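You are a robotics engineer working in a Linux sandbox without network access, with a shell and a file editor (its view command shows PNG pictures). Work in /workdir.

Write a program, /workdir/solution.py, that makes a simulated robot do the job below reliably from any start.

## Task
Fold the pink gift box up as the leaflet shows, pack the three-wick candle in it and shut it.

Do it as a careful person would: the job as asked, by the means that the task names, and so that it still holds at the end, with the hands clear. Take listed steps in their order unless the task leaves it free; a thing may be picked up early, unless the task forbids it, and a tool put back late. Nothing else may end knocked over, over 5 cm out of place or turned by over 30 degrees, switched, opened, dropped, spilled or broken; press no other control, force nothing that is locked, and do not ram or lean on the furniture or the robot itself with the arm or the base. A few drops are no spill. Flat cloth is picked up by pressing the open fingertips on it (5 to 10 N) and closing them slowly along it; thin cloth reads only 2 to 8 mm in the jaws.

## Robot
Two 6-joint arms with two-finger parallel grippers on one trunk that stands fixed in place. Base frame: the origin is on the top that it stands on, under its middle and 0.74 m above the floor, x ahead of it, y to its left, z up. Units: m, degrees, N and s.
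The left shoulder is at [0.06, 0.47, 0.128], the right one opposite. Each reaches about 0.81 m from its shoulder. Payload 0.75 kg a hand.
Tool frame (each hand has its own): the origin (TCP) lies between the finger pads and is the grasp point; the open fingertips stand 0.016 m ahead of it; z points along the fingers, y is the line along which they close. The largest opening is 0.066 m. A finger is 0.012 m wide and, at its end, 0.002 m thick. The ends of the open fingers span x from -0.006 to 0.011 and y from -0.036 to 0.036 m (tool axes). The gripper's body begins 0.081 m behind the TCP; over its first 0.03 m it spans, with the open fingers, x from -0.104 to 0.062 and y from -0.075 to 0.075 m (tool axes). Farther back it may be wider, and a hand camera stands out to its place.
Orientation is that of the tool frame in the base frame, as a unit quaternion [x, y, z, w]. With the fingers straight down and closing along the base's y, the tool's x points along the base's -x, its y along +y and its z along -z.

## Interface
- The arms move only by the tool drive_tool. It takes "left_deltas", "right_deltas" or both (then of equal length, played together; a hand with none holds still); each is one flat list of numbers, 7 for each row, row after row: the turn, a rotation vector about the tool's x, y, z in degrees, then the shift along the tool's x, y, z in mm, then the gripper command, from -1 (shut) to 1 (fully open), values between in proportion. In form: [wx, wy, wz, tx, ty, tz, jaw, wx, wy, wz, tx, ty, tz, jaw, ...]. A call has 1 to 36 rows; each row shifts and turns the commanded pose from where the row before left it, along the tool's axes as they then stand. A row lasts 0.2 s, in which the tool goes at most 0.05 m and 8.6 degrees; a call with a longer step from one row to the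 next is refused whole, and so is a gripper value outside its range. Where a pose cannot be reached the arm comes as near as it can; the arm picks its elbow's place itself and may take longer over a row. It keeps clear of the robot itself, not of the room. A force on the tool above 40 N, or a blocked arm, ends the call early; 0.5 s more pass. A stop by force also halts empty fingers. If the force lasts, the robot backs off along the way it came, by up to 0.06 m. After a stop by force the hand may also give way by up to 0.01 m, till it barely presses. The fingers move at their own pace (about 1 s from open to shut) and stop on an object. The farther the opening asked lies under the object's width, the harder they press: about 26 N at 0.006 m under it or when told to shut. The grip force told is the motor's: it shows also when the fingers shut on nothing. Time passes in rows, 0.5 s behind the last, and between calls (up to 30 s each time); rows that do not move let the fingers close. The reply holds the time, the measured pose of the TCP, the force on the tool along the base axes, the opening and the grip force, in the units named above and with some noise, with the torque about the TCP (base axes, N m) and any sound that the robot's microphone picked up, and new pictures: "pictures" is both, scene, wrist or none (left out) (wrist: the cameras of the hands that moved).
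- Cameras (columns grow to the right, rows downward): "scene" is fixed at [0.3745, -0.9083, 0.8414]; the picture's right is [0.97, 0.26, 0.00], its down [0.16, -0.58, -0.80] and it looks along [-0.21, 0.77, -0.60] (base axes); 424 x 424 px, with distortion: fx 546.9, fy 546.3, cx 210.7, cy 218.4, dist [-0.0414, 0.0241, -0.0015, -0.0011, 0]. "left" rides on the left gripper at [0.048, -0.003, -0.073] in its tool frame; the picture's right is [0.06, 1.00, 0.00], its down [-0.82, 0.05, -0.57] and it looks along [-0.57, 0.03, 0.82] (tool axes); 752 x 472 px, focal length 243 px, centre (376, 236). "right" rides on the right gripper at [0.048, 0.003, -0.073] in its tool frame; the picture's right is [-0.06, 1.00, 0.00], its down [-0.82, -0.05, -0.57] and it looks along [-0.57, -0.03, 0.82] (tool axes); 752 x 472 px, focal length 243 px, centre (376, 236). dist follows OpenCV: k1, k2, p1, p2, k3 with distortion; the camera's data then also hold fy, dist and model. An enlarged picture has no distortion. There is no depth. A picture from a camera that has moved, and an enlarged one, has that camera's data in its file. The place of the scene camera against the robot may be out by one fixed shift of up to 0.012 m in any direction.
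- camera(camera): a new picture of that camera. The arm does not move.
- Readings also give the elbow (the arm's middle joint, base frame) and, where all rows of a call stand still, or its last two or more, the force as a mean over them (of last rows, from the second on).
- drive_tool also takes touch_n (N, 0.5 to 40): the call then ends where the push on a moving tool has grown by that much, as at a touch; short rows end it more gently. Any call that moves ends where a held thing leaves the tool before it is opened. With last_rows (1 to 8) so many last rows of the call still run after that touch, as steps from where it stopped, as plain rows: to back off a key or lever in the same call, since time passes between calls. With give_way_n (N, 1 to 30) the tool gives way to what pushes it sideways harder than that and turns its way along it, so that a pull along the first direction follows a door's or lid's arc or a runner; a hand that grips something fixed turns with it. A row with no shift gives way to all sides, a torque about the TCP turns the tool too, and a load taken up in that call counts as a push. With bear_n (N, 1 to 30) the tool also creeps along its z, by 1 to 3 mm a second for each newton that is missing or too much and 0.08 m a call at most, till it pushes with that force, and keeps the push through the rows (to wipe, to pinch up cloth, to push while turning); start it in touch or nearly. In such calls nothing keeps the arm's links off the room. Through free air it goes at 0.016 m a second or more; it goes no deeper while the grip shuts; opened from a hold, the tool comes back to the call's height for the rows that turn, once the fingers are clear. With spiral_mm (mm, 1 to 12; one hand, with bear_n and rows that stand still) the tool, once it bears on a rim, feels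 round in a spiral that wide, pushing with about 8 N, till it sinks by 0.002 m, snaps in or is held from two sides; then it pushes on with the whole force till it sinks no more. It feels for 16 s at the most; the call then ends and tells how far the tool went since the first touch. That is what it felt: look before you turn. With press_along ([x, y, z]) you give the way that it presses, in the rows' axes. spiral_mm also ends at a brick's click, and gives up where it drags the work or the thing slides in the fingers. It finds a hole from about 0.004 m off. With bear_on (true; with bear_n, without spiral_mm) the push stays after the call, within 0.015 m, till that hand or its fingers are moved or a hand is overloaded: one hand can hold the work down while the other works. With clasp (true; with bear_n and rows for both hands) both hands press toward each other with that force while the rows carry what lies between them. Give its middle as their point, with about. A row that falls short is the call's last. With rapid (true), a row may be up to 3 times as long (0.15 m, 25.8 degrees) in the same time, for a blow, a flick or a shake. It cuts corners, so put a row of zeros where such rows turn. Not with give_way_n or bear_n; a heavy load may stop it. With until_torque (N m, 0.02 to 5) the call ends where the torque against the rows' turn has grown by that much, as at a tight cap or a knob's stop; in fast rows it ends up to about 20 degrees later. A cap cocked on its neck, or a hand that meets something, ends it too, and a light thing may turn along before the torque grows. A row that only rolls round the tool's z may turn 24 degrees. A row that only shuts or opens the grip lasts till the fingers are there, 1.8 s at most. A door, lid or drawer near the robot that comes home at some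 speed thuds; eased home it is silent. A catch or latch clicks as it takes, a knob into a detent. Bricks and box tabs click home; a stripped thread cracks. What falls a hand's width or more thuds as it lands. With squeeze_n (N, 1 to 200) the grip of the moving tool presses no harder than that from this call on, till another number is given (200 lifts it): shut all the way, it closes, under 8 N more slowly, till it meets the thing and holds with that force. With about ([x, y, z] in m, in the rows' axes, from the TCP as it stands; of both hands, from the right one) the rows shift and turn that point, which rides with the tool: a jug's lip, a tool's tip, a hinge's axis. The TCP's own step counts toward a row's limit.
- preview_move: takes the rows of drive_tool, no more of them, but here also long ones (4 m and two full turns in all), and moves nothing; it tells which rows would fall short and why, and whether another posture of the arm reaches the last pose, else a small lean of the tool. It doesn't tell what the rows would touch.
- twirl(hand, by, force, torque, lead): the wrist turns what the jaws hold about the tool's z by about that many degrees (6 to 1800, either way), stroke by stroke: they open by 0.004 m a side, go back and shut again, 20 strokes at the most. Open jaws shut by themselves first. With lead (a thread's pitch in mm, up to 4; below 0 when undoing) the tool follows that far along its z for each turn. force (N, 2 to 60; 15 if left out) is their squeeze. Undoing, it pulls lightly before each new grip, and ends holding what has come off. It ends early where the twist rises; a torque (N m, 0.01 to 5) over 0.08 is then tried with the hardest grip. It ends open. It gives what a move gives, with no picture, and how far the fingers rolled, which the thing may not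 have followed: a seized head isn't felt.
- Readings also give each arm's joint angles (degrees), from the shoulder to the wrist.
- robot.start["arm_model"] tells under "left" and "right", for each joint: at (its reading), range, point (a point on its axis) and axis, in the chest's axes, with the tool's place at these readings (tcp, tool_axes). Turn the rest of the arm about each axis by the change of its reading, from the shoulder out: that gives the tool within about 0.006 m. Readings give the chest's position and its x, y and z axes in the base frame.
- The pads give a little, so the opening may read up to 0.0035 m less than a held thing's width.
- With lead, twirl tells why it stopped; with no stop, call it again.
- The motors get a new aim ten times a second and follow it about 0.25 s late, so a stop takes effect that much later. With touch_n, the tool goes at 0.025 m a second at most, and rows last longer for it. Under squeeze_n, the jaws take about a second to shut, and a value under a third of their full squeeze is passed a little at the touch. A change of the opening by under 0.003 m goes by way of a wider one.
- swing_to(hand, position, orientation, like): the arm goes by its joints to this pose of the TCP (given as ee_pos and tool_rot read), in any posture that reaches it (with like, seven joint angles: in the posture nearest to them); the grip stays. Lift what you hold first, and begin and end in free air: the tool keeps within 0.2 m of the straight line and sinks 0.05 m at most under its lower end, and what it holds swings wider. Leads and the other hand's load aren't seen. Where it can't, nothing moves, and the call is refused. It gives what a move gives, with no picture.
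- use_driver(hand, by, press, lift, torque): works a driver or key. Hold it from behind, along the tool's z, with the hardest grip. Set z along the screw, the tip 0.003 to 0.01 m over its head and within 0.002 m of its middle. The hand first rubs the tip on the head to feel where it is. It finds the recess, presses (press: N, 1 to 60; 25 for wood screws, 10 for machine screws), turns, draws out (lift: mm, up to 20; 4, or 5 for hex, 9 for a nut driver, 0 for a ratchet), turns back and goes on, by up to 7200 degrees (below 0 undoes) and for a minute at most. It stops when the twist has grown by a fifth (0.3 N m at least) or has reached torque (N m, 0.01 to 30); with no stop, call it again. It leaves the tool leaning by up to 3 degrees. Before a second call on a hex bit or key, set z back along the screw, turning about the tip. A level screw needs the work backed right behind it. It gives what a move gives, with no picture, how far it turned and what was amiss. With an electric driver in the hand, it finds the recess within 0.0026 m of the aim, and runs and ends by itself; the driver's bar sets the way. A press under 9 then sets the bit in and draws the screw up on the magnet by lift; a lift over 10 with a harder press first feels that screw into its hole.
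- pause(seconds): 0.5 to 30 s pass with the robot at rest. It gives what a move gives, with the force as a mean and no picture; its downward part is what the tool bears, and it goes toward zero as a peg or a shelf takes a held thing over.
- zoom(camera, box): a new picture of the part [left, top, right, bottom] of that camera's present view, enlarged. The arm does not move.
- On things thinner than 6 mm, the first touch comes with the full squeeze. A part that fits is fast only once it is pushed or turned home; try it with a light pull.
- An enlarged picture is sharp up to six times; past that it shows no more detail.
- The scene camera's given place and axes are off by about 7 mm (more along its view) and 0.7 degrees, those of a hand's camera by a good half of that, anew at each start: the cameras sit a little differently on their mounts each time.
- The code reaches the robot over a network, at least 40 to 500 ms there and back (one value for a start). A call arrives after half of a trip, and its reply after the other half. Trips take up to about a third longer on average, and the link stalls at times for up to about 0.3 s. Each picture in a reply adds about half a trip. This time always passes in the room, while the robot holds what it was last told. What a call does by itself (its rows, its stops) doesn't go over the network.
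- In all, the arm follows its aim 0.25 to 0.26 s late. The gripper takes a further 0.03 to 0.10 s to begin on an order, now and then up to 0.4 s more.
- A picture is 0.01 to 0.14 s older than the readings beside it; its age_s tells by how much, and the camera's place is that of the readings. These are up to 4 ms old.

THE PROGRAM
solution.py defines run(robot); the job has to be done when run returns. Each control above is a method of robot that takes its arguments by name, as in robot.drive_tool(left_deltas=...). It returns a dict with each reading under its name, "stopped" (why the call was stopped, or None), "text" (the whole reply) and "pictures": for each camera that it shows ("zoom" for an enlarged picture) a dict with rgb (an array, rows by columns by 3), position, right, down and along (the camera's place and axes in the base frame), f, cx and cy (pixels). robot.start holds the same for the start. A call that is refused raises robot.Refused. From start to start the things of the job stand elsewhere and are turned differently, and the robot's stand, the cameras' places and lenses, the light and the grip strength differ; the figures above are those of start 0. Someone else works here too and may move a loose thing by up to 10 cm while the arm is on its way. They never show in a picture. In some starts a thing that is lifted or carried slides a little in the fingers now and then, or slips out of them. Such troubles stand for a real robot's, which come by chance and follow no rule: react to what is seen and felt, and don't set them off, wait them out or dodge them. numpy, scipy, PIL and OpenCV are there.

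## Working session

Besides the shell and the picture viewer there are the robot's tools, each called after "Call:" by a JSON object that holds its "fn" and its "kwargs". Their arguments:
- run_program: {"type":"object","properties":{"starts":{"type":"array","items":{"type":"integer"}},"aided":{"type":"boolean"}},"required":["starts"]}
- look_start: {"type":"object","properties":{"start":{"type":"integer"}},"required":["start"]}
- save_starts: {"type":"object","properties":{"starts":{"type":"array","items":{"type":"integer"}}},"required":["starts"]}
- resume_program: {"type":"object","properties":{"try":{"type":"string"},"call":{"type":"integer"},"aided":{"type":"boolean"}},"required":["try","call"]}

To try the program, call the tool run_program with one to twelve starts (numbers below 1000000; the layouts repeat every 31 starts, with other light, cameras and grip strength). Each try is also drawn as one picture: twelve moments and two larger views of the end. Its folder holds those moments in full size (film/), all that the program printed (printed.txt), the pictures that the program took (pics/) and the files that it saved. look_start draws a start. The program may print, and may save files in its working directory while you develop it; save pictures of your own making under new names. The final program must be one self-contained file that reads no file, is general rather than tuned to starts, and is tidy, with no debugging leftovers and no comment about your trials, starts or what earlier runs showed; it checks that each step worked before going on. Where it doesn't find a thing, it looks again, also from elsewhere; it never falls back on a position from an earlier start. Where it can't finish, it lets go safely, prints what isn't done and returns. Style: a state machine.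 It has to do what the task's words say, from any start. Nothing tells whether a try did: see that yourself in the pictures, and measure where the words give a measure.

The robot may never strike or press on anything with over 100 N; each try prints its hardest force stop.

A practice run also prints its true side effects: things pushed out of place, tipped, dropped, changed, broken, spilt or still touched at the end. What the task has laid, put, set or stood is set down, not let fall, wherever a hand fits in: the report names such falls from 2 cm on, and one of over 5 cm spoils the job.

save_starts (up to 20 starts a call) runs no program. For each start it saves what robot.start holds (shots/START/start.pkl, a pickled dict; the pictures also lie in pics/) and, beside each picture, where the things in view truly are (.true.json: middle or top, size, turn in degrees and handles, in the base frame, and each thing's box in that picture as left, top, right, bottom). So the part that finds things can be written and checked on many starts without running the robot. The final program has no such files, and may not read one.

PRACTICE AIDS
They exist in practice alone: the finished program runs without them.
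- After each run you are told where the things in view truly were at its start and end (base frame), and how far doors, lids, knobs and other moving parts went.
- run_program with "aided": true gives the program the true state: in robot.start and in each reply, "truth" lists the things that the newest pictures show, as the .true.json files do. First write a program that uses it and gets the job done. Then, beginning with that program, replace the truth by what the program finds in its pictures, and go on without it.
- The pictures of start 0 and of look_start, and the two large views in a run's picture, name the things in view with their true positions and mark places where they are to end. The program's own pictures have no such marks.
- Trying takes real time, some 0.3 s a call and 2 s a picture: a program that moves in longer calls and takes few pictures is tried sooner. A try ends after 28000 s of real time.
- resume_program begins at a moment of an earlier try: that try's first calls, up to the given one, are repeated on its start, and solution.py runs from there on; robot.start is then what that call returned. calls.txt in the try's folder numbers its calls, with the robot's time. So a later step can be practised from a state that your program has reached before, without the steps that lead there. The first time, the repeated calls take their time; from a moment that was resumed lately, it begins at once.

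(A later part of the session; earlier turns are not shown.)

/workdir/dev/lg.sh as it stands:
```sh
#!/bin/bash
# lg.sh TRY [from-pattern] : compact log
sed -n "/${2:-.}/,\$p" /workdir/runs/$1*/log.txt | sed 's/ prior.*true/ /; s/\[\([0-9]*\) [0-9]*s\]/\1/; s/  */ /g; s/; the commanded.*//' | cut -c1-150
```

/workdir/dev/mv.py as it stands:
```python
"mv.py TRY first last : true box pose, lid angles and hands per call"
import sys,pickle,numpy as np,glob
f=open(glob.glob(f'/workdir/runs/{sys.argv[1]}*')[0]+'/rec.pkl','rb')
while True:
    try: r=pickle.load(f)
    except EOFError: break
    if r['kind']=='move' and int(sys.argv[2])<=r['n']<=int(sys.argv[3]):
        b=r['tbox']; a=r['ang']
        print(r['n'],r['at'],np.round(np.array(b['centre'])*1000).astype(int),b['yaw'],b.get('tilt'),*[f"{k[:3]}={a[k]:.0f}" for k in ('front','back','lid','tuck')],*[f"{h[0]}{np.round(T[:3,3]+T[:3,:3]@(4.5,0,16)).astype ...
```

```bash
cd /workdir && sed -n 380,731p src/f_steps.py; cat src/g_main.py
```

```text
CANDLE_RIM = oblong(CANDLE[0], CANDLE[1], 12)[0]
WORK_AREA = vec((-99, 100), (50, 120), (90, 220), (140, 222), (150, 300), (200, 340), (400, 340), (400, -370),
                (140, -370), (120, -285), (50, -280), (-99, -150))
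ON_TABLE, IN_HAND = (20, 20, 1.5, .7, .7, 10), (10, 10, 4, 4, 4, 3)


def note_candle(rig, top):
    """Keeps the place of the candle's top, or None, and whether that is within the walls of the folded box."""
    rig.candle = top
    rig.packed = top is not None and len(rig.seated) == 2 and all(abs(carry(inverse(rig.box.frame), top[:3, 3])) < 45)


def find_candle(rig, near=None):
    """Finds the candle on the table, with a hand's camera from one place after another."""
    let_go(rig)
    spots = [(130, 280 * SIDE[hand]) for hand in HANDS] + [(200, 100), (200, -100), (60, 200), (60, -200)]
    for x, y in ([near[:2, 3]] if near is not None else []) + spots:
        hand, rig.frame = LEFT if y > 0 else RIGHT, np.eye(4)
        rig.rest(OTHER[hand])
        lookout = Aim((max(x, 100) + 60, np.clip(abs(y), 200, 260), 150), lean(10, 0, 0), 66)
        rig.swing(hand, lookout)
        rig.go(hand, lookout)
        around = pose(origin=(x, y, CANDLE[2]))
        views = rig.hand_views([hand]) + [rig.scene_view(carry(around, CANDLE_RIM), 150)]
        rig.frame = rig.box.frame
        note_candle(rig, align_candle(search_candle(around, views, 168), views, ON_TABLE))
        if rig.candle is not None:
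            return
    raise Trouble('the candle is not to be seen')


def grip_place(hand, top):
    """Place and turn of a candle with this top; of its two turns, the one that is easier on the hand's wrist."""
    x, y = top[:2, 3]
    easy = deg(np.arctan2(SHOULDER[hand][1] - y, SHOULDER[hand][0] - x)) - 90 * SIDE[hand]
    return vec(x, y, easy + (heading(top) - easy + 90) % 180 - 90)


def candle_hand(rig):
    return LEFT if rig.candle[1, 3] > 0 else RIGHT


def spare_reach(hand, top):
    """By how much a candle is far enough from the arm's foot for the hand, which is wide across it, to grip it."""
    away = top[:2, 3] - SHOULDER[hand][:2]
    return norm(away) - 142 - 45 * min(1, 1.5 * abs(unit(away) @ top[:2, 0]))


def sight_candle(rig, hand, near, slack=ON_TABLE):
    """The candle's top as this hand's camera shows it close to where it is expected; None if it is not there."""
    views = rig.hand_views([hand])
    top = align_candle(near, views, slack)
    if top is None:
        top = align_candle(search_candle(near, views, 16), views, slack)
    return top if top is not None and norm(offset(top, near)[:2]) < 18 else None


def draw_candle_out(rig):
    """Slides a candle that stands too near the arm's foot outward, with the fingertips on its top."""
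    let_go(rig)
    hand = candle_hand(rig)
    away = rig.candle[:2, 3] - SHOULDER[hand][:2]
    rig.frame = place(*rig.candle[:2, 3], deg(np.arctan2(away[1], away[0])))
    press = Aim((12, 0, rig.candle[2, 3] - 1), lean(10, 0), 0)
    rig.swing(hand, press.by(0, 0, 110))
    rig.glide(hand, press.by(0, 0, 40).but(gap=66))
    if sight_candle(rig, hand, rig.candle) is not None:
        rig.glide(hand, press.by(0, 0, 10))
        rig.go(hand, press.pressing(11), press.by(208 - norm(away), 0, 0).pressing(11), step=5)
    rig.lift_off(hand, 100)
    find_candle(rig, rig.candle)


def take_candle(rig, hand):
    """Grips the candle across its middle and lifts it a little; tells whether it did, else it finds the candle anew."""
    let_go(rig)
    seen = rig.candle
    rig.frame = place(*grip_place(hand, seen))
    grip = Aim((0, 0, seen[2, 3] - 20), lean(0, 0, 90), 66)
    rig.swing(hand, grip.by(0, 0, 120))
    for height in (60, 32):
        rig.glide(hand, grip.by(0, 0, height))
        seen = sight_candle(rig, hand, seen)
        if seen is None:
            break
        turn = heading(rig.frame)
        rig.frame = place(*seen[:2, 3], turn + (heading(seen) - turn + 90) % 180 - 90)
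    else:
        rig.go(hand, grip.by(0, 0, 26), grip, step=6)
        if rig.reached(hand).point[2] < grip.point[2] + 7:
            rig.go(hand, grip.but(gap=0), step=40)
            rig.go(hand, grip.but(gap=0).by(0, 0, 14), step=6)
            if has_candle(rig, hand):
                rig.candle, rig.carrier = None, hand
                return True
            rig.go(hand, grip.but(gap=0), grip, step=10)
    rig.go(hand, grip.by(0, 0, 130))
    find_candle(rig, rig.candle)
    return False


def has_candle(rig, hand):
    return abs(rig.arms[hand].opening - CANDLE[1] + 1) < 5


def carry_candle(rig, hand, *goals):
    """Takes the candle that the hand holds low over the table through these places and turns."""
    carried = rig.now(hand)
    for goal in goals:
        rig.ride({hand: carried}, place(*goal))
        if not has_candle(rig, hand):
            raise Trouble('the candle has slipped out of the fingers')


def set_candle_down(rig):
    """Sets the candle down on the table where the hand is, or beside the box if it is over that."""
    hand, rig.carrier = rig.carrier, None
    if hand and has_candle(rig, hand):
        rig.frame = rig.box.frame
        aim = rig.now(hand)
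        if rig.seated and aim.point[1] < 170:
            rig.go(hand, aim.but(point=(*aim.point[:2], 90)), aim.but(point=(20, 200, 90)), step=14)
            aim = rig.now(hand)
        down = aim.but(point=(*aim.point[:2], 13))
        rig.go(hand, down.by(0, 0, 12), step=14)
        rig.go(hand, down, step=4)
        rig.go(hand, down.but(gap=66), down.but(gap=66).by(0, 0, 120), step=20)


def distance_to(outline, points):
    """The least distance of the points from the outline; below zero inside it."""
    return -max(cv2.pointPolygonTest(outline.astype('f4'), (float(x), float(y)), True) for x, y in points[:, :2])


def room_for(rig, frame):
    """How far a candle there would be from where the blank is yet to slide, and from where the hands work later."""
    rim, start = carry(frame, CANDLE_RIM), rig.box.frame
    way = [nudged(start, offset(STATION['front'], start) * share) for share in np.linspace(0, 1, 5)]
    swept = np.vstack([carry(each, RIM[::6]) for each in way])
    return norm(swept[:, None, :2] - np.vstack([rim, frame[None, :3, 3]])[:, :2], axis=2).min(), distance_to(WORK_AREA, rim)


def candle_in_the_way(rig):
    from_blank, from_work = room_for(rig, rig.candle)
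    return from_blank < 14 if len(rig.blanks) < 2 and not at_station(rig, 'front') else from_work < 0


def at_station(rig, wall):
    return apart(rig.box.frame, STATION[wall]) < 18


def park_candle(rig):
    """Sets the candle down clear of the blank and, if it can be, of the work."""
    hand = candle_hand(rig)
    shoulder = SHOULDER[hand]

    def merit(frame):
        rim = carry(frame, CANDLE_RIM)
        if (spare_reach(hand, frame) < 5 or norm(rim[:, :2] - shoulder[:2], axis=1).min() < 115
                or not -50 < rim[:, 0].min() < rim[:, 0].max() < 278):
            return -np.inf
        from_blank, from_work = room_for(rig, frame)
        return 20 * min(from_blank, 24) + 2 * np.clip(from_work, -60, 20) + min(spare_reach(hand, frame), 30) + min(frame[0, 3], 30)

    spot = max(places_around(place(110, shoulder[1] * .7, 0), 140, 20, 75, 15), key=merit)
    if take_candle(rig, hand):
        start, end = vec(*rig.frame[:2, 3], heading(rig.frame)), grip_place(hand, spot)
        carry_candle(rig, hand, (start + end) / 2, end)
        set_candle_down(rig)
        find_candle(rig, spot)
        rig.look()


def pack_candle(rig):
    """Brings the candle up beside the box, sees how it lies in the hand, and sets it in, leaning clear of the lid."""
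    hand, box = candle_hand(rig), rig.box.frame
    if not take_candle(rig, hand):
        return
    x, y, _ = carry(box, (20, 255 * SIDE[hand], 0))
    carry_candle(rig, hand, (rig.frame[0, 3], max(rig.frame[1, 3], y, key=abs), heading(rig.frame)), (x, y, heading(box)))
    rig.frame = box
    grip = rig.placed(hand, rig.reached(hand)).point
    top = sight_candle(rig, hand, pose(box[:3, :3], grip + 20 * Z), IN_HAND)
    if top is None:
        raise Trouble('the candle does not lie well in the fingers')
    rig.confirm(OTHER[hand])
    inside = Aim((0, (grip - top[:3, 3]) @ box[:3, 1] * SIDE[hand], 21), lean(8, 0, 90), 0)
    rig.go(hand, inside.by(20, 185, 68), inside.by(16, 0, 68), inside.by(0, 0, 62), step=16)
    if not has_candle(rig, hand):
        raise Trouble('the candle has slipped out of the fingers')
    rig.go(hand, inside.by(0, 0, 10), step=14)
    rig.go(hand, inside.by(0, 0, -1), step=4)
    inside, rig.carrier = inside.but(gap=59), None
    rig.go(hand, inside, step=20)
    rig.go(hand, inside.by(4, 0, 30), inside.by(20, 0, 70), step=14)
    note_candle(rig, sight_candle(rig, hand, box @ pose(origin=(0, 0, CANDLE[2] + 3))))
    rig.go(hand, inside.by(40, 150, 110))
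    rig.look({'lid': 0})


# ---------------------------------------------------------------------------------------------- steps: the lid

SHUT = {'lid': 90, 'tuck': 90, 'back': 90, 'front': 89}


def bend_flap(rig, hand, flap):
    """Pinches a flap of the lid and turns it about its crease, which is too stiff to be pushed against the loose lid."""
    hold(rig, OTHER[hand])
    panel, spot, skew, peak = ('tuck', (-239, 2, 1.5), 42, 116) if flap == 'tuck' else ('left wing', (-172, 107, 1.5), 18, 108)
    crease, angles = panel.replace(LEFT, hand), rig.box.angles

    def pinch(angle, gap=0):
        """The lid leans back as the tuck flap comes round, which keeps the hand off the box."""
        lid = np.interp(angle, (65, peak), (angles['lid'], -16)) if flap == 'tuck' else angles['lid']
        frame = folded({**angles, 'lid': lid, panel: angle})[NAMES.index(panel)]
        return Aim(spot, tool_axes((cos(skew), -sin(skew), 0), -Y), gap).within(frame)

    first = angles[crease]
    astride = pinch(first, 32)
    rig.swing(hand, astride.drawn_back(90))
    rig.glide(hand, astride.drawn_back(50), astride)
    rig.go(hand, pinch(first), step=20)
    if rig.arms[hand].opening < .8:
        raise Trouble(f'the {crease} is not between the fingers')
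    rig.go(hand, *map(pinch, (*np.linspace(first, peak, 7), 80, .54 * peak)), step=8, turn=5)
    loose = pinch(peak / 2, 28)
    rig.go(hand, loose, loose.drawn_back(55), loose.drawn_back(85).by(0, 20, 10), step=14)
    rig.look({crease: .48 * peak, 'lid': angles['lid']})


@contextmanager
def steadied(rig, hand):
    """Keeps the box from sliding, with a fingertip on a side's ridge, which is clear of the lid."""
    let_go(rig)
    ridge = Aim((20, 83.5, 56), lean(0, 35), 0)
    rig.swing(hand, ridge.by(10, 60, 70))
    rig.confirm(hand)
    rig.glide(hand, ridge.by(0, 0, 10))
    rig.go(hand, ridge, ridge.but(push=(0, -3, -8)), step=4)
    yield
    rig.lift_off(hand, 40, (0, 60, 40))


def open_lid(rig, hand):
    """Pushes a lid back that has sprung half open, to make room for folding its flaps in."""
    def at_edge(tip, ahead=0):
        tuck = folded({**rig.box.angles, 'lid': tip})[NAMES.index('tuck')]
        return Aim(carry(tuck, (-258, 8, 1.5)) + (ahead, 0, -18), lean(25, 15, 0), 0)

    start = at_edge(rig.box.angles['lid'], 30)
    with steadied(rig, OTHER[hand]):
        rig.swing(hand, start.by(20, 30, 70))
        rig.glide(hand, start)
        rig.go(hand, *map(at_edge, np.linspace(rig.box.angles['lid'], -28, 7)), step=8)
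        rig.go(hand, at_edge(-10), at_edge(5, 10), at_edge(5, 60).by(0, 30, 30), step=14)
    rig.look({'lid': -4, 'back': 90, 'tuck': 42})


def lid_frame(tip, back=90):
    """Takes aims written for an upright lid to the lid as it is when tipped forward by so much."""
    lid = NAMES.index('lid')
    return folded({**FLAT, 'back': back, 'lid': tip})[lid] @ inverse(folded({**FLAT, 'back': 90})[lid])


def on_wing(angle, reach=33, off=0):
    """One fingertip behind a wing at this angle, the other behind the lid."""
    tip = vec(-54 + reach * sin(angle) - (2 + off) * cos(angle), 77 + reach * cos(angle) + (2 + off) * sin(angle),
              np.interp(angle, (30, 120, 170), (98, 102, 112)))
    gap = np.interp(angle, (0, 90, 165), (16, 8, 1.5)) + max(0, tip[0] + 54)
    return Aim(tip - X * gap / 2, lean(0, np.interp(angle, (0, 150), (34, 54)), 270), gap)


def fold_wing(rig, hand):
    """Rolls a bent wing over until it nearly lies on the lid, so that it springs back to a right angle."""
    hold(rig, OTHER[hand])
    angles = rig.box.angles
    lid, first = lid_frame(angles['lid'], angles['back']), np.clip(angles[f'{hand} wing'] - 10, 0, 90)
    start = on_wing(first, 33, 18).within(lid)
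    rig.swing(hand, start.by(50, 80, 55))
    rig.glide(hand, start.by(0, 50, 20), start)
    rig.work(hand, *(on_wing(angle).within(lid).but(push=2 * vec(cos(angle), -sin(angle), 0))
                     for angle in (first, 60, 78, 96, 115) if angle >= first),
             *(on_wing(*stage).within(lid) for stage in ((135, 34), (152, 38), (165, 45))))
    rig.go(hand, *(on_wing(*stage).within(lid) for stage in ((150, 36), (130, 36), (100, 38), (90, 38, 14))), step=10)
    rig.go(hand, on_wing(90, 38, 40).within(lid).by(0, 10, 25), on_wing(90, 38, 60).within(lid).by(60, 20, 40))
    rig.look({f'{hand} wing': 87})


def astride_lid(turn):
    """The hand's axes, turned forward by so much from along an upright lid, and the way to its front finger."""
    return rot(Y * rad(turn)) @ lean(0, 18, 90), vec(cos(turn), 0, -sin(turn))


def on_tuck(angle, off=0):
    """One fingertip on the tuck flap of an upright lid, the other behind the lid."""
    reach, turn, spare = (np.interp(angle, (40, 85, 110), values) for values in ((34, 32, 30), (-5, -26, -36), (14, 10, 0)))
    tip = vec(-54 + reach * sin(angle) - (1.5 + off) * cos(angle), 8, 159.2 + reach * cos(angle) + (1.5 + off) * sin(angle))
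    axes, across = astride_lid(turn)
    gap = max(0, tip[0] + 55.5) / across[0] + spare
    return Aim(tip - across * gap / 2, axes, gap, vec(1.1, 0, -2.2) * ramp(angle, 60, 108))


def on_lid(tip, force=0, gap=60, turn=6):
    """The back fingertip on the lid, which is tipped by so much, and the other one ahead of it."""
    axes, across = astride_lid(turn - tip)
    return Aim(vec(-55.5, 8, 128.5) + across * gap / 2, axes, gap).within(lid_frame(tip)).pressing(force)


def shut_lid(rig, hand):
    """Folds the tuck flap in under the lid, lowers the lid until its flaps are in the box, and presses it home."""
    def tucked(angle, tip):
        return on_tuck(angle).within(lid_frame(tip))

    angles = rig.box.angles
    lid, first = lid_frame(angles['lid'], angles['back']), np.clip(angles['tuck'] - 8, 30, 64)
    start = on_tuck(first, 16).within(lid).pressing(0)
    with steadied(rig, OTHER[hand]):
        rig.swing(hand, start.by(50, 60, 60))
        rig.glide(hand, start.by(0, 0, 25), start)
        way = [on_tuck(first).within(lid),
               *(tucked(angle, angles['lid'] + more) for angle, more in ((68, 4), (82, 10), (96, 16), (110, 26)))]
        for fold in (109, 117, 125):
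            rig.go(hand, *way, tucked(fold, 56), tucked(fold, 68), on_lid(75, 1.5, 37, 16), step=9, turn=5)
            if rig.reached(hand).point[2] < rig.now(hand).point[2] + 10:
                break
            way = [tucked(fold, 64), tucked(fold, 52)]
        else:
            raise Trouble('the flaps of the lid do not go into the box')
        rig.go(hand, on_lid(75, 1.5, 40), step=5, turn=5)
        press_home(rig, hand)
    rig.look(SHUT)


def press_home(rig, hand):
    """Presses the lid down with one finger, and draws the front wall up to the tuck flap with the other."""
    rig.go(hand, on_lid(76, 2), on_lid(84, 3), on_lid(91, 7), on_lid(93, 12, turn=18), step=5)
    rig.go(hand, on_lid(93, 12, 26, 18), step=10)
    loose = rig.reached(hand).but(gap=46)
    rig.go(hand, loose.by(2, 0, 2), loose.by(4, 0, 12), step=12)
    rig.go(hand, loose.by(10, 0, 70), loose.by(30, 120, 100))


def press_lid(rig, hand):
    """Presses a lid home whose flaps are in the box."""
    let_go(rig)
    rig.swing(hand, on_lid(74).by(20, 40, 90))
    rig.confirm(hand)
    rig.glide(hand, on_lid(74).by(0, 0, 20))
    press_home(rig, hand)
    rig.look(SHUT)

# ----------------------------------------------------------------------------------------------- state machine
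# Each state has a function that names the step, with its arguments, that the things as last seen still need, or
# None once the state's goal is met. Every step ends with a look, so a step that has failed is named again.

def back_away(rig):
    """Lets go, and takes both hands up and out to their places of rest."""
    set_candle_down(rig)
    rig.holder, rig.frame = None, np.eye(4)
    for hand in HANDS:
        aim = rig.reached(hand)
        aim = aim.but(gap=min(66, aim.gap + 20))
        if aim.point[2] < 140 or aim.point[1] < 150:
            out = aim.drawn_back(40)
            out = out.but(point=(*out.point[:2], max(out.point[2], 110)))
            rig.go(hand, aim, step=20, squeeze_n=FULL_GRIP)
            rig.go(hand, aim.drawn_back(40), out, out.by(20, max(0, 190 - out.point[1]), 30), step=14)
        rig.rest(hand)


def recover(rig):
    """After trouble: backs away and measures the whole box anew."""
    back_away(rig)
    if rig.blanks:
        rig.frame = rig.box.frame
        rig.look(rig.box.angles)
    rig.upset = False


def with_candle(rig, action):
    """That step, unless the candle must first be brought to where it can be gripped."""
    return action if spare_reach(candle_hand(rig), rig.candle) > 0 else draw_candle_out,


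def rolled_sides(rig):
    return [side for side in HANDS if rig.box.angles[f'{side} outer'] > 80 and rig.box.angles[f'{side} top'] > 55]


def finding(rig):
    if not rig.blanks:
        return find_blank,
    if rig.candle is None:
        return find_candle,


def clearing(rig):
    if len(rig.seated) < 2 and candle_in_the_way(rig):
        return with_candle(rig, park_candle)


def raising_walls(rig):
    angles = rig.box.angles
    if angles['front'] < 50:
        if not at_station(rig, 'front'):
            return drag_blank,
        if len(rig.blanks) < 2:
            return survey_again,
    elif angles['back'] < 50 and not at_station(rig, 'back'):
        return slide_to_back_station,
    for wall in WALLS:
        if angles[wall] < 50:
            return (raise_wall if angles[f'right {wall} ear'] > 12 else flip_ear), wall


def folding_ears(rig):
    for side in HANDS:
        for wall in WALLS:
            if side not in rolled_sides(rig) and rig.box.angles[f'{side} {wall} ear'] < 65:
                return fold_ear, side, wall


def closing_sides(rig):
    angles, rolled = rig.box.angles, rolled_sides(rig)
    for side in (RIGHT, LEFT):
        if not rolled and angles['back'] < 84:
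            return right_back_wall, side
        if side not in rolled:
            return (roll_side if angles[f'{side} outer'] > 25 else raise_side), side
        if side not in rig.seated:
            return (squeeze_side if side in rig.pressed else seat_side), side


def packing(rig):
    if not rig.packed:
        return with_candle(rig, pack_candle)


def folding_flaps(rig):
    angles = rig.box.angles
    if angles['lid'] > 62:
        return None
    if angles['lid'] > 27:
        return open_lid, RIGHT
    for side in HANDS:
        if angles[f'{side} wing'] < 35:
            return bend_flap, side, 'wing'
        if angles[f'{side} wing'] < 78:
            return fold_wing, side
    if angles['tuck'] < 48:
        return bend_flap, RIGHT, 'tuck'


def shutting(rig):
    angles = rig.box.angles
    if angles['lid'] + angles['back'] < 177.5:
        return (press_lid if angles['lid'] > 62 else shut_lid), RIGHT


STATES = {finding: 'find the blank and the candle',
          clearing: 'take the candle out of the way',
          raising_walls: 'raise the front and the back wall',
          folding_ears: 'fold the four ears in',
          closing_sides: 'roll the sides over the ears until their tabs click',
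          packing: 'set the candle in the box',
          folding_flaps: 'fold the wings and the tuck flap of the lid',
          shutting: 'shut the lid'}
USUAL_TRIES = 4
MORE_TRIES = {find_candle: 6, draw_candle_out: 6, park_candle: 6, pack_candle: 6, flip_ear: 7, right_back_wall: 6,
              seat_side: 6, recover: 15}


def transition(rig, state):
    """The next state and its step: the first state whose goal is not met, or none. Trouble is cleared up first."""
    if rig.upset:
        return state, (recover,)
    for state in STATES:
        if step := state(rig):
            return state, step
    return None, None


def give_up(rig, state):
    rig.stops = 0
    try:
        back_away(rig)
    except Trouble as trouble:
        print(f'back_away: {trouble}')
    goals = list(STATES.values())
    print('Not done:', '; '.join(goals[goals.index(STATES[state]):]))


def run(robot):
    rig, tries = Rig(robot), Counter()
    state, step = transition(rig, finding)
    while state:
        action, *arguments = step
        tries[step] += 1
        if tries[step] > MORE_TRIES.get(action, USUAL_TRIES):
            return give_up(rig, state)
        rig.stops = 0
        try:
            action(rig, *arguments)
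        except Trouble as trouble:
            print(f'{action.__name__}: {trouble}')
            rig.upset = True
        state, step = transition(rig, state)
    print('The candle is packed and the box is shut.')
```

```bash
cd /workdir && dev/lg.sh 087_start25 '== shut_lid' | tail -40; python3 dev/mv.py 087_start25 390 403; python3 dev/mv.py 087_start21 414 427
```

```text
383 == shut_lid right
384 . let_go:1220 | l g30 e[-2,0,-6] F[-2,1,-8]
387 . steadied:1652 | l g66 e[-2,3,-3] F[-4,7,-4]
387 confirm 0.59 apart 1.1
388 . steadied:1653 | l g0 e[0,0,-2] F[-5,10,2]
389 . steadied:1654 | l g0 e[0,-1,-1] F[5,-1,14]
391 . shut_lid:1734 | r g28 e[0,0,-2] F[1,1,6]
392 . shut_lid:1738 Lwin=88 lid=73 Rwin=88 tuc=102 | r g38 e[-1,0,-2] F[8,15,2]
393 . shut_lid:1744 lid=75 tuc=100 | r g40 e[-2,0,-3] F[4,10,0]
394 . press_home:1751 lid=91 tuc=88 | r g62 e[-1,3,1] F[-9,2,17]
395 . press_home:1752 | r g31 e[10,3,-1] F[9,14,24]
396 . press_home:1754 lid=97 tuc=82 | r g46 e[-1,1,-7] F[0,1,-6]
397 . press_home:1755 | r g46 e[2,-2,-4] F[9,10,0]
398 . steadied:1656 | l g0 e[-3,1,-3] F[-1,0,-8]
399 . steadied:1656 | l g0 e[-2,0,-1] F[8,-10,0]
402 . shut_lid:1746 | l g66 e[0,0,-3] F[6,-2,-1] | r g66 e[-1,0,-4] F[4,4,-4]
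403 track 3 [215.0, -4.0, -1.0] cpu 9.4 agree 0.52 
 saw bac=88 lid=92 tuc=79 | off Lwin=-4 lid=-5 Rwin=-5
403 == end
403 PRINT The candle is packed and the box is shut.
403 finished Linn=89 Lfear=89 Ltop=90 Lout=89 Lbear=89 fro=89 Rinn=91 Lwin=89 bac=85 lid=97 Rfear=89 Rout=89 Rbear=89 Rtop=88 Rwin=89 tuc=82
390 shut_lid:1733 [215  -4   1] 89.0 0 fro=88 bac=84 lid=-1 tuc=54 l[236  78  55] g0 r[187 -75 245] g66
391 shut_lid:1734 [215  -4   1] 89.0 0 fro=88 bac=84 lid=-1 tuc=54 l[236  78  55] g0 r[138 -12 190] g28
392 shut_lid:1738 [215  -4   1] 89.0 0 fro=88 bac=84 lid=73 tuc=102 l[236  78  55] g0 r[250 -13  68] g38
393 shut_lid:1744 [215  -4   1] 89.0 0 fro=88 bac=84 lid=75 tuc=100 l[236  78  55] g0 r[251 -13  70] g40
394 press_home:1751 [215  -4   1] 89.0 0 fro=88 bac=84 lid=91 tuc=88 l[236  78  55] g0 r[263 -16  44] g62
395 press_home:1752 [215  -4   1] 89.0 0 fro=89 bac=84 lid=91 tuc=88 l[236  78  55] g0 r[258 -16  47] g31
396 press_home:1754 [215  -4   1] 89.0 0 fro=89 bac=84 lid=97 tuc=82 l[236  78  55] g0 r[261 -17  53] g46
397 press_home:1755 [215  -4   1] 89.0 0 fro=89 bac=85 lid=97 tuc=82 l[236  78  55] g0 r[ 288 -135  143] g46
398 steadied:1656 [215  -4   1] 89.0 0 fro=89 bac=85 lid=97 tuc=82 l[232  79  65] g0 r[ 287 -136  143] g46
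399 steadied:1656 [215  -4   1] 89.0 0 fro=89 bac=85 lid=97 tuc=82 l[234 138 135] g0 r[ 287 -136  143] g46
400 shut_lid:1746 [215  -4   1] 89.0 0 fro=89 bac=85 lid=97 tuc=82 l[250 199 141] g0 r[ 287 -137  143] g46
401 shut_lid:1746 [215  -4   1] 89.0 0 fro=89 bac=85 lid=97 tuc=82 l[250 200 141] g0 r[ 249 -200  141] g46
402 shut_lid:1746 [215  -4   1] 89.0 0 fro=89 bac=85 lid=97 tuc=82 l[250 200 147] g66 r[ 249 -200  146] g66
414 shut_lid:1733 [222  -7   1] 90.0 0 fro=87 bac=84 lid=1 tuc=53 l[238  77  55] g0 r[197 -77 246] g66
415 shut_lid:1734 [222  -7   1] 90.0 0 fro=87 bac=84 lid=1 tuc=53 l[238  77  55] g0 r[148 -14 189] g28
416 shut_lid:1738 [221  -7   1] 90.0 0 fro=87 bac=84 lid=75 tuc=99 l[237  77  55] g0 r[251 -14  67] g38
417 shut_lid:1744 [221  -7   1] 90.0 0 fro=87 bac=84 lid=76 tuc=99 l[237  77  55] g0 r[252 -15  69] g40
418 press_home:1751 [221  -7   1] 90.0 0 fro=87 bac=84 lid=91 tuc=88 l[237  77  55] g0 r[266 -18  44] g62
419 press_home:1752 [221  -7   1] 90.0 0 fro=89 bac=84 lid=91 tuc=88 l[237  77  55] g0 r[255 -18  47] g37
420 press_home:1754 [221  -7   1] 90.0 0 fro=89 bac=84 lid=91 tuc=88 l[237  77  55] g0 r[261 -18  55] g46
421 press_home:1755 [221  -7   1] 90.0 0 fro=89 bac=91 lid=91 tuc=88 l[237  77  55] g0 r[ 284 -137  145] g46
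422 steadied:1656 [221  -7   1] 90.0 0 fro=89 bac=91 lid=91 tuc=88 l[236  76  67] g0 r[ 283 -139  145] g46
423 steadied:1656 [221  -7   1] 90.0 0 fro=89 bac=91 lid=91 tuc=88 l[237 136 135] g0 r[ 283 -139  145] g46
424 shut_lid:1746 [221  -7   1] 90.0 0 fro=89 bac=91 lid=91 tuc=88 l[251 199 142] g0 r[ 283 -139  145] g46
425 shut_lid:1746 [221  -7   1] 90.0 0 fro=89 bac=91 lid=91 tuc=88 l[250 199 141] g0 r[ 249 -200  142] g46
426 shut_lid:1746 [221  -7   1] 90.0 0 fro=89 bac=91 lid=91 tuc=88 l[250 200 146] g66 r[ 250 -200  146] g66
```

```bash
cd /workdir && cat src/e_look.py src/z_debug.py; ls runs | tail -8; ls runs/087_start25
```

```text
# ----------------------------------------------------------------------------------------------------- looking

REST = Aim((250, 200, 150), lean(0, 30, 90), 66)
LOOKOUT = Aim((310, 230, 180), lean(14, 22, 70), 66)
ARM_SLACK = np.r_[[3.] * 6, .6, .6, .6, .25, .25, .25, 1.5, 2, 2.5]
SCENE_SLACK = vec(15, 15, 15, .7, .7, .7)


@dataclass
class Sighting:
    """Where a camera stood, seen from the flat blank in one of its places, with the weights of that measurement."""
    camera: str
    joints: np.ndarray
    blank: int
    frame: np.ndarray
    weights: np.ndarray


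def sight_blank(box, view, noise):
    """The frame and the weights of a sighting; None if the view shows too little of the blank."""
    box = search_box(box, [view], 48, 16)
    _, fitting, told = align(box, [view], [1e-3] * 6, {}, (20, 14, 10, 7, 5, 3, 2, 2))
    if fitting < 120:
        return None
    axes = np.kron(np.eye(2), box.frame[:3, :3])
    spread = np.linalg.inv(axes.T @ told[-6:, -6:] @ axes + 1e-4 * np.eye(6)) + np.diag(np.repeat(noise, 3) ** 2)
    return inverse(box.frame) @ view.camera, np.linalg.cholesky(np.linalg.inv(spread)).T


class Rig(Mover):
    """The arms and the cameras, with what they last showed of the box and the candle."""

    def __init__(self, robot):
        super().__init__(robot)
        self.given_scene = given_camera(robot.start['pictures']['scene'])
        self.overview = View(robot.start['pictures']['scene'], self.given_scene, (0, 0))
        self.mounts, self.sightings, self.blanks = {}, [], []
        self.box = self.candle = self.holder = self.carrier = None
        self.pressed, self.seated = set(), set()
        self.table_level, self.packed, self.upset = 0, False, False

    def rest(self, *hands, spot=REST):
        frame, self.frame = self.frame, np.eye(4)
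        try:
            for hand in hands:
                if self.now(hand).rows_to(spot.but(gap=self.now(hand).gap), 5, 2) > 1:
                    self.swing(hand, spot)
                self.arms[hand].aim = self.arms[hand].aim.but(gap=66)
        finally:
            self.frame = frame

    def hand_pictures(self, hands):
        return self.play({hand: [self.arms[hand].aim] for hand in hands}, pictures='wrist')['pictures']

    def hand_views(self, hands):
        pictures = self.hand_pictures(hands)
        return [View(pictures[hand], self.arms[hand].tool(self.arms[hand].q) @ self.arms[hand].mount, (.8, .15))
                for hand in hands]

    def scene_view(self, points, margin, slack=(.3, .015)):
        """An enlarged picture of the scene camera that takes in the points, with a margin round them."""
        spots, size = self.overview.project(points), min(self.overview.pink.shape) - 1
        scale = self.overview.focal / norm(np.mean(points, 0) - self.overview.camera[:3, 3])
        half = np.clip(np.ptp(spots, axis=0).max() / 2 + margin * scale, 36, size / 2)
        middle = np.clip((spots.min(0) + spots.max(0)) / 2, half, size - half)
        picture = self.call('zoom', camera='scene', box=np.r_[middle - half, middle + half].astype(int).tolist())
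        picture = picture['pictures']['zoom']
        return View(picture, self.overview.camera @ inverse(self.given_scene) @ given_camera(picture), slack)

    def survey(self, tour):
        """Pictures the flat blank from the poses of the tour, and learns from that how arms and cameras are off."""
        x, y = self.box.frame[:2, 3]
        self.frame = place(np.clip(x, 200, 240), np.clip(y, -60, 60), 0)
        shots = []
        for aim in tour:
            self.go_both({hand: aim for hand in HANDS}, step=35, free=True)
            pictures = self.hand_pictures(HANDS)
            shots += [(hand, arm.q, pictures[hand]) for hand, arm in self.arms.items()]
        self.rest(*HANDS)
        for hand, arm in self.arms.items():
            if hand not in self.mounts:
                arm.mount = self.mounts[hand] = true_mount([shot[2] for shot in shots if shot[0] == hand], arm.mount)
        found = [(hand, q, sight_blank(self.box, View(picture, self.arms[hand].tool(q) @ self.arms[hand].mount, (25, 5)),
                                       (.5, .12))) for hand, q, picture in shots]
        found.append(('scene', None, sight_blank(self.box, self.scene_view(self.box.face_points(), 70, (15, 1)),
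                                                 (.3, .005))))
        fresh = [Sighting(camera, q, len(self.blanks), *seen) for camera, q, seen in found if seen]
        blanks, agree = self.calibrate(self.sightings + fresh, self.blanks + [self.box.frame])
        fresh = [seen for seen, agrees in zip(fresh, agree[len(self.sightings):]) if agrees]
        if min(sum(seen.camera == hand for seen in fresh) for hand in HANDS) < .6 * len(tour):
            raise Trouble('the pictures of the blank do not agree')
        self.sightings, self.blanks = self.sightings + fresh, blanks
        self.believe(Box(blanks[-1], self.box.angles))

    def calibrate(self, sightings, blanks):
        """Fits joint offsets, camera mounts and the blank's places; gives those, and which sightings agree."""
        slack = np.r_[ARM_SLACK, ARM_SLACK, SCENE_SLACK, np.tile((60, 60, 8), len(blanks))]

        def adopt(values):
            for arm, own in zip(self.arms.values(), values[:30].reshape(2, 15)):
                arm.bias, arm.shift = rad(own[:6]), own[12:] - 2 * Z
                arm.mount = nudged(self.mounts[arm.hand], own[6:12])
            self.overview.camera = nudged(self.given_scene, values[30:36])
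            return [nudged(frame, (x, y, 0, 0, 0, turn)) for frame, (x, y, turn) in zip(blanks, values[36:].reshape(-1, 3))]

        def misses(values):
            frames, out = adopt(values), []
            for seen in sightings:
                arm = self.arms.get(seen.camera)
                camera = arm.tool(seen.joints) @ arm.mount if arm else self.overview.camera
                out += [*seen.weights @ offset(seen.frame, inverse(frames[seen.blank]) @ camera)]
            return np.array(out)

        total = np.zeros(len(slack))
        for width in (60, 20, 10, 10):
            miss = misses(total)
            rows = np.array([(miss - misses(total + step)) * 1e3 for step in np.eye(len(slack)) * 1e-3]).T
            total += robust_step(rows, miss, np.ones(len(miss)), width, total, slack)[0]
        agree = norm(misses(total).reshape(-1, 6), axis=1) < 6
        for arm in self.arms.values():
            arm.aim = arm.aim_at(arm.goal, arm.aim.gap)
        return adopt(total), agree

    def believe(self, box):
        self.frame = place(*box.frame[:2, 3], heading(box.frame))
        self.box = Box(self.frame, box.angles)

    def look(self, expected=None):
        """Measures the box, with the free hands at rest; expected gives the creases that were worked on."""
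        expected = expected or {}
        before = Box(self.frame, self.box.angles)
        starts = [before.bent(expected), before] if expected else [before]
        free = [hand for hand in HANDS if hand != self.holder]
        locked = [name for name in CREASES if name.split()[0] in self.seated and 'wing' not in name]
        self.rest(*free)
        views = self.hand_views(free) + [self.scene_view(starts[0].face_points(), 25)]
        found = track(starts, views, expected, locked)
        if not found:
            self.rest(*free, spot=LOOKOUT)
            views = self.hand_views(free) + [self.scene_view(starts[0].face_points(), 130)]
            self.rest(*free)
            found = track([*starts, *(search_box(box, views, 128, 40) for box in starts)], views, CREASES)
        if not found:
            self.box = starts[0]
            raise Trouble('the box is not as it should be')
        self.seated = {hand for hand in self.seated if found.angles[f'{hand} outer'] > 80}
        self.believe(found)

    def confirm(self, hand):
        """Makes sure with this hand's camera, just before the box is touched, that it is still in its place."""
        views = self.hand_views([hand])
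        found = settle(self.box, views, dict.fromkeys(CREASES, 1), (14, 9, 6, 4, 3, 2))
        if agreement(found, views) < .3 or apart(found.frame, self.frame) > 10:
            raise Trouble('the box has moved')



# ==DEBUG==
import pickle, time, sys, traceback, base64
LOG = open('log.txt', 'w')
REC = open('rec.pkl', 'wb')
SNAP = open('snaps.pkl', 'wb')
OPT = dict(truth=False, stop=None, state=None, film=())
TN = {'front wall': 'front', 'back wall': 'back', 'lid': 'lid', 'tuck flap': 'tuck'}
for _a, _b in (('right', 'left'), ('left', 'right')):
    for _c, _d in (('front ear', 'front ear'), ('back ear', 'back ear'), ('lid wing', 'wing'), ('outer wall', 'outer'), ('wall top', 'top'), ('inner wall', 'inner')):
        TN[_a + ' ' + _c] = _b + ' ' + _d
class D: n = 0; t = 0; ang = {}; box = candle = None; g = None; fresh = {}; step = ''
def log(*a): print(f'[{D.n} {D.t:.0f}s]', *a, file=LOG, flush=True)
def short(k): return ''.join(w[0].upper() if w in HANDS else w[0] if len(k.split()) == 3 and w != 'ear' else w[:3] for w in k.split())
def angs(a, ref=None, lim=3): return ' '.join(f'{short(k)}={a[k]:.0f}' for k in a if abs(a[k] - (ref or FLAT)[k]) > lim)
def xyh(F): return np.round([*F[:2, 3], heading(F)], 1).tolist()
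def tplace(t): return place(*np.array(t['centre'][:2]) * 1000, t['yaw'] - 90) if t else np.eye(4)
def take_truth(r):
    for t in r.get('truth') or ():
        k = t['name'].replace('pink gift box ', '')
        if k in TN: D.ang[TN[k]] = t['now']; D.fresh[TN[k]] = D.n
        elif k == 'pink gift box': D.box = t
        elif 'candle' in k: D.candle = t
_call = Mover.call
def call(g, control, **k):
    if control == 'drive_tool' and 'pictures' not in k and any(f in D.step for f in OPT['film']): k['pictures'] = 'scene'; film = True
    else: film = False
    f = sys._getframe(1); names = []
    while f: names.append(f.f_code.co_name); f = f.f_back
    if control == 'drive_tool' and set(names) & set(OPT.get('split', '').split(',')) and 'glide' not in names and 'look' not in names and 'hold' not in names and 'let_go' not in names and names.count('call') < 2:
        keys = [x for x in k if x.endswith('_deltas')]; rows = int(OPT.get('rows', 3)) * 7
        for i in range(0, len(k[keys[0]]), rows):
            r = call(g, control, **{**k, 'pictures': 'wrist', **{x: k[x][i:i + rows] for x in keys}})
            log('        at', *[f'{h[0]}{g.reached(h).point.round().astype(int).tolist()}' for h in HANDS])
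            if r['stopped']: break
        return r
    D.n += 1
    r = _call(g, control, **k); D.t = r.get('t', D.t); before = dict(D.ang); take_truth(r)
    for c, p in (r.get('pictures') or {}).items(): p['file'] = f'{D.n:03d}_{c}'
    if r['stopped']: log('   STOP', sys._getframe(2).f_code.co_name, r['stopped'][:120])
    for line in r['text'].split('\n'):
        if 'heard' in line: log('  ', line[:100])
    if control in ('drive_tool', 'swing_to'):
        f = sys._getframe(1)
        while f and ('rig' not in f.f_locals or f.f_code.co_name[0] == '<'): f = f.f_back
        at = f and f'{f.f_code.co_name}:{f.f_lineno}'; moved = [h for h in HANDS if h + '_deltas' in k or k.get('hand') == h]
        pickle.dump(dict(kind='move', n=D.n, at=at, ang=dict(D.ang), tbox=D.box, tcandle=D.candle, frame=g.box and g.box.frame, hands={h: (a.tool(a.q), a.opening) for h, a in g.arms.items()}), REC)
        if control == 'drive_tool':
            box = xyh(tplace(D.box)); shifted = norm(np.subtract(box, getattr(D, 'lastbox', box))) > 1.9; D.lastbox = box
            log('     .', at, angs(D.ang, {**FLAT, **before}, 1.4), f'box{box}' if shifted else '', *[f"| {h[0]} g{g.arms[h].opening:.0f} e{(g.reached(h).point - g.now(h).point).round().astype(int).tolist()} F{np.round(r[h + '_ft_force']).astype(int).tolist()}".replace(', ', ',') for h in moved])
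    return r
Mover.call = call
_vinit = View.__init__
def vinit(v, picture, camera, slack): _vinit(v, picture, camera, slack); v.file = picture.get('file', '000_scene'); v.first = camera.copy()
View.__init__ = vinit
def record(kind, views, **k):
    g = D.g
    pickle.dump(dict(kind=kind, n=D.n, step=D.step, views=[(v.file, v.first, v.slack[::3], v.focal, v.centre + .5) for v in views], ang=dict(D.ang), fresh=dict(D.fresh), tbox=D.box, tcandle=D.candle,
                     candle=g.candle, packed=g.packed, holder=g.holder, hands={h: (a.tool(a.q), a.opening) for h, a in g.arms.items()}, **k), REC); REC.flush()
_track = track
def track(starts, views, unsure, *a):
    t0 = time.process_time(); prior = starts[0]
    found = _track(starts, views, unsure, *a); raw = found
    fresh = {n: v for n, v in D.ang.items() if D.fresh[n] >= D.n - 2}
    if OPT['truth'] and found: found = found.bent(fresh)
    record('track', views, frame=prior.frame, angles=dict(prior.angles), before=dict(starts[-1].angles), unsure=list(unsure), fixed=a and list(a[0]), found=raw and (raw.frame, raw.angles))
    log('  track', len(views), 'prior', xyh(prior.frame), 'got', found and xyh(found.frame), 'true', xyh(tplace(D.box)), f'cpu {time.process_time() - t0:.1f}', raw and f'agree {agreement(raw, views):.2f}',
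        '\n        saw', raw and angs(raw.angles, {**FLAT, **getattr(D, 'told', {})}, 1.5), '| off', raw and fresh and angs({n: raw.angles[n] - fresh[n] for n in fresh}, None, 3))
    if raw: D.told = dict(raw.angles)
    return found
_agree = agreement
def agreement(box, views):
    out = _agree(box, views)
    if sys._getframe(1).f_code.co_name == 'confirm':
        record('confirm', views, frame=D.g.frame, angles=box.angles, found=(box.frame, box.angles)); log(f'  confirm {out:.2f} apart {apart(box.frame, D.g.frame):.1f}')
    return out
_alc = align_candle
def align_candle(top, views, *a, **k):
    found = _alc(top, views, *a, **k); record('candle', views, frame=top, found=found)
    log('  candle', 'got', found is not None and xyh(found), found is not None and round(found[2, 3]), 'true', D.candle and (xyh(tplace(D.candle)), D.candle['centre'][2], D.candle['tilt']))
    return found
_cal = Rig.calibrate
def calibrate(g, sightings, blanks):
    out = _cal(g, sightings, blanks)
    log('  calib', len(sightings), out[1].astype(int), xyh(out[0][-1]), 'true', xyh(tplace(D.box)), *[f'{h[0]} {deg(a.bias).round(1)} {a.shift.round(1)}' for h, a in g.arms.items()])
    return out
Rig.calibrate = calibrate
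_next = transition
def transition(g, state):
    state, s = _next(g, state); D.step = ' '.join([s[0].__name__, *map(str, s[1:])]) if s else 'end'; log('==', D.step)
    st = {k: v for k, v in vars(g).items() if k not in ('robot', 'overview', 'arms', 'box', 'sightings')}
    st.update(arms={h: {**vars(a), 'aim': vars(a.aim)} for h, a in g.arms.items()}, box=g.box and vars(g.box), sightings=[vars(x) for x in g.sightings],
              over=(g.overview.camera, g.overview.focal, g.overview.centre), n=D.n, ang=D.ang, fresh=D.fresh, step=D.step)
    pickle.dump(st, SNAP); SNAP.flush()
    D.steps = getattr(D, 'steps', 0) + 1
    if s and OPT['stop'] and OPT['stop'] in D.step or D.steps > int(OPT.get('steps', 999)): return None, None
    return state, s
_rinit = Rig.__init__
def rinit(g, robot):
    D.g = g
    if not OPT['state']:
        _rinit(g, robot); take_truth(robot.start); log('start', xyh(tplace(D.box)), 'candle', xyh(tplace(D.candle)), 'scene', g.given_scene[:3, 3].round()); return
    st = pickle.loads(base64.b64decode(OPT['state'])); D.n, D.ang, D.fresh = st.pop('n'), st.pop('ang'), st.pop('fresh'); st.pop('step')
    camera, focal, centre = st.pop('over'); g.overview = View(dict(rgb=np.zeros((424, 424, 3), 'u1'), f=focal, cx=centre[0] + .5, cy=centre[1] + .5), camera, (0, 0))
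    vars(g).update(st); g.robot = robot; g.box = g.box and Box(**g.box); g.sightings = [Sighting(**x) for x in g.sightings]
    for h, v in list(g.arms.items()):
        a = g.arms[h] = Arm.__new__(Arm); vars(a).update(v); a.aim = Aim(**a.aim)
    for k, v in OPT.get('attrs', {}).items(): vars(g).setdefault(k, v)
Rig.__init__ = rinit
_print = print
def print(*a, **k):
    if 'file' not in k: log('PRINT', *a)
    else: _print(*a, **k)
_run = run
def run(robot):
    try: _run(robot)
    except Exception: log('CRASH', traceback.format_exc())
    log('finished', angs(D.ang))
085_start14
086_start14
087_start21
087_start23
087_start24
087_start25
087_start26
087_start27
calls.txt
film
film.png
log.txt
pics
printed.txt
rec.pkl
snaps.pkl
solution.py
```

```bash
cd /workdir && cat dev/mont.py dev/crop.py; ls runs/087_start25/pics | tail -8; ls runs/087_start25/film
```

```text
import sys,glob
from PIL import Image,ImageDraw
def mont(fs,cols,w,out='/workdir/pics/m1.png'):
    ims=[Image.open(f).convert('RGB') for f in fs]
    ims=[im.resize((w,int(im.height*w/im.width)),Image.LANCZOS) for im in ims]
    rows=[ims[i:i+cols] for i in range(0,len(ims),cols)]
    W=Image.new('RGB',(w*cols,sum(max(i.height for i in r) for r in rows)))
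    y=0;k=0
    for r in rows:
        for i,im in enumerate(r):
            W.paste(im,(i*w,y)); ImageDraw.Draw(W).text((i*w+3,y+3),fs[k].split('/')[-1][:-4],fill=(0,255,0));k+=1
        y+=max(i.height for i in r)
    W.save(out)
if __name__=='__main__':
    cols=int(sys.argv[1]);w=int(sys.argv[2]); mont(sys.argv[3:],cols,w)
"crop.py cols scale x0 y0 x1 y1 files"
import sys,cv2,numpy as np
c,s,x0,y0,x1,y1=map(float,sys.argv[1:7]); c=int(c); ims=[]
for f in sys.argv[7:]:
    im=cv2.resize(cv2.imread(f)[int(y0):int(y1),int(x0):int(x1)],None,fx=s,fy=s,interpolation=cv2.INTER_CUBIC); cv2.putText(im,f.split('/')[-1][:3],(3,14),0,.5,(0,255,0)); ims.append(im)
ims+=[ims[0]*0]*(-len(ims)%c); cv2.imwrite('/workdir/pics/m1.png',np.vstack([np.hstack(ims[i:i+c]) for i in range(0,len(ims),c)]))
440_left.json
440_left.png
455_left.json
455_left.png
455_right.json
455_right.png
456_zoom.json
456_zoom.png
00_0s.png
01_37s.png
02_64s.png
03_102s.png
04_149s.png
05_217s.png
06_274s.png
07_379s.png
08_530s.png
09_690s.png
10_772s.png
11_901s.png
```

View /workdir/runs/087_start25/film.png

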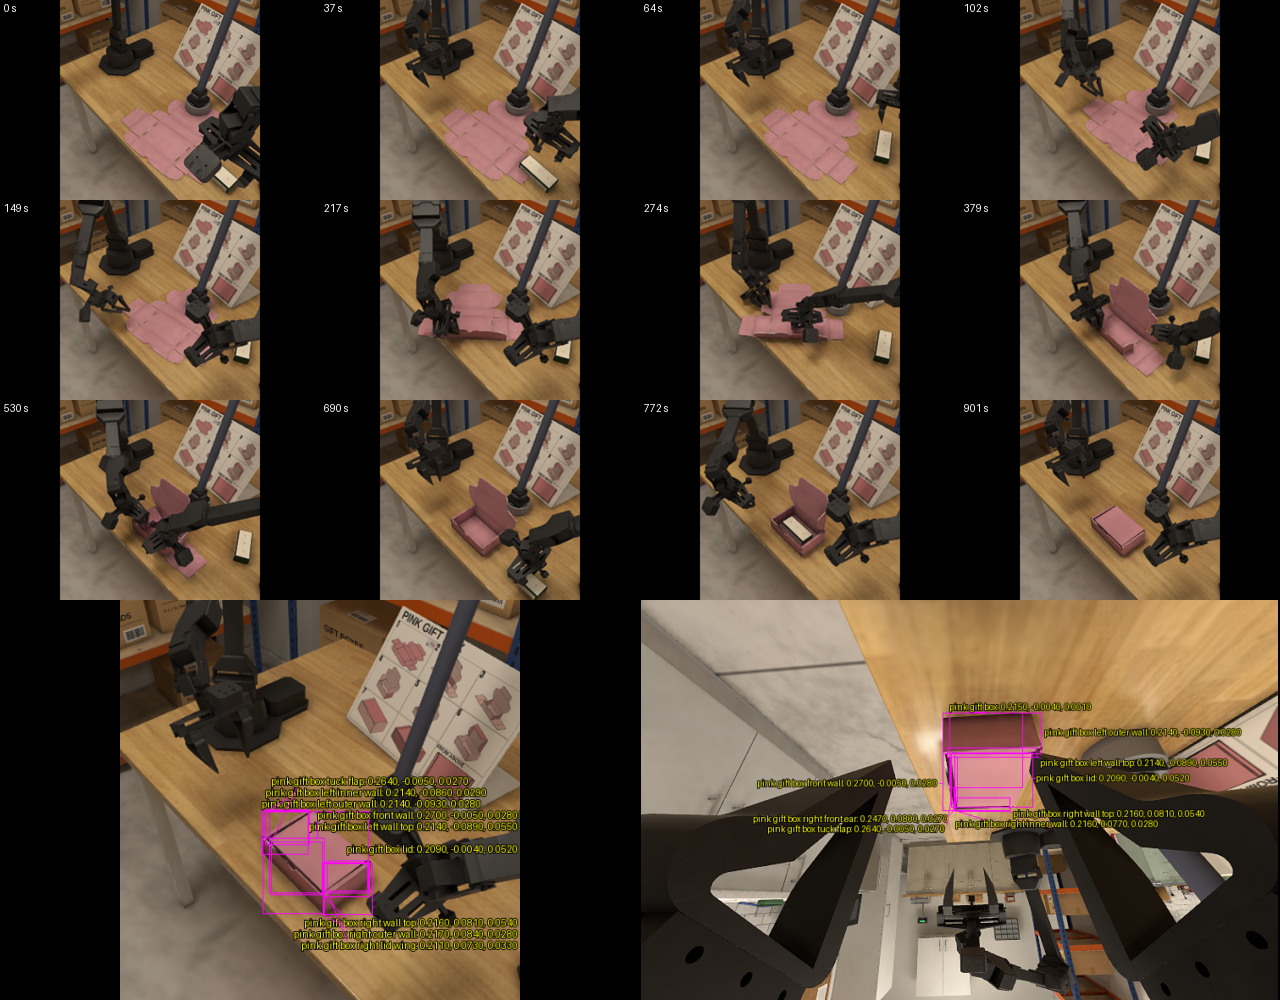

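```bash
cd /workdir && python3 dev/mont.py 3 420 $(for s in 21 25 26; do ls runs/087_start$s/pics/*_zoom.png | tail -1; done); for s in 23 24 26 27; do dev/lg.sh 087_start$s '== shut_lid' | grep -E "press_home|shut_lid:17(38|44)"; echo; done
```

```text
390 . shut_lid:1738 Lwin=88 lid=76 tuc=98 Rwin=88 | r g37 e[-1,1,-3] F[-4,-4,-2]
391 . shut_lid:1738 | l g0 e[-1,-1,-1] F[5,-2,11]
392 . shut_lid:1738 | r g37 e[0,1,-3] F[1,5,-2]
393 . shut_lid:1744 | r g40 e[0,1,-4] F[8,13,0]
394 . press_home:1751 lid=91 tuc=88 | r g61 e[3,3,2] F[-8,2,17]
395 . press_home:1752 fro=89 | r g35 e[6,3,0] F[6,10,24]
396 . press_home:1754 | r g46 e[3,1,-4] F[-1,0,-7]
397 . press_home:1755 bac=91 | r g46 e[2,0,-4] F[9,9,0]

399 . shut_lid:1738 Lwin=88 lid=76 tuc=99 | r g38 e[-1,0,-4] F[9,14,3]
400 . shut_lid:1744 | r g40 e[-1,1,-5] F[5,10,-2]
401 . press_home:1751 lid=91 tuc=88 | r g61 e[2,4,1] F[-9,-2,18]
402 . press_home:1752 fro=89 | r g31 e[9,4,0] F[10,15,26]
403 . press_home:1754 | r g47 e[3,2,-5] F[-1,0,-6]
404 . press_home:1755 bac=90 | r g47 e[2,0,-3] F[12,10,2]

437 . shut_lid:1738 Lwin=88 lid=76 Rwin=88 tuc=99 | r g39 e[-1,1,-4] F[8,14,2]
438 . shut_lid:1744 | r g40 e[-2,1,-5] F[5,14,1]
439 . press_home:1751 lid=91 tuc=88 | r g62 e[2,5,1] F[-9,-2,18]
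440 . press_home:1752 fro=89 | r g32 e[9,4,0] F[8,12,24]
441 . press_home:1754 lid=97 tuc=82 | r g46 e[3,2,-5] F[-2,-2,-7]
442 . press_home:1755 bac=86 | r g46 e[2,0,-4] F[8,10,0]

380 . shut_lid:1738 lid=76 tuc=98 | r g38 e[1,1,-4] F[8,14,3]
381 . shut_lid:1744 | r g41 e[0,1,-5] F[8,14,2]
382 . press_home:1751 lid=91 tuc=88 | r g61 e[2,5,1] F[-10,1,18]
383 . press_home:1752 fro=89 | r g31 e[10,4,0] F[8,13,25]
384 . press_home:1754 lid=94 tuc=85 | r g46 e[3,2,-6] F[-2,-2,-6]
385 . press_home:1755 bac=89 | r g46 e[3,2,-4] F[10,10,1]
```

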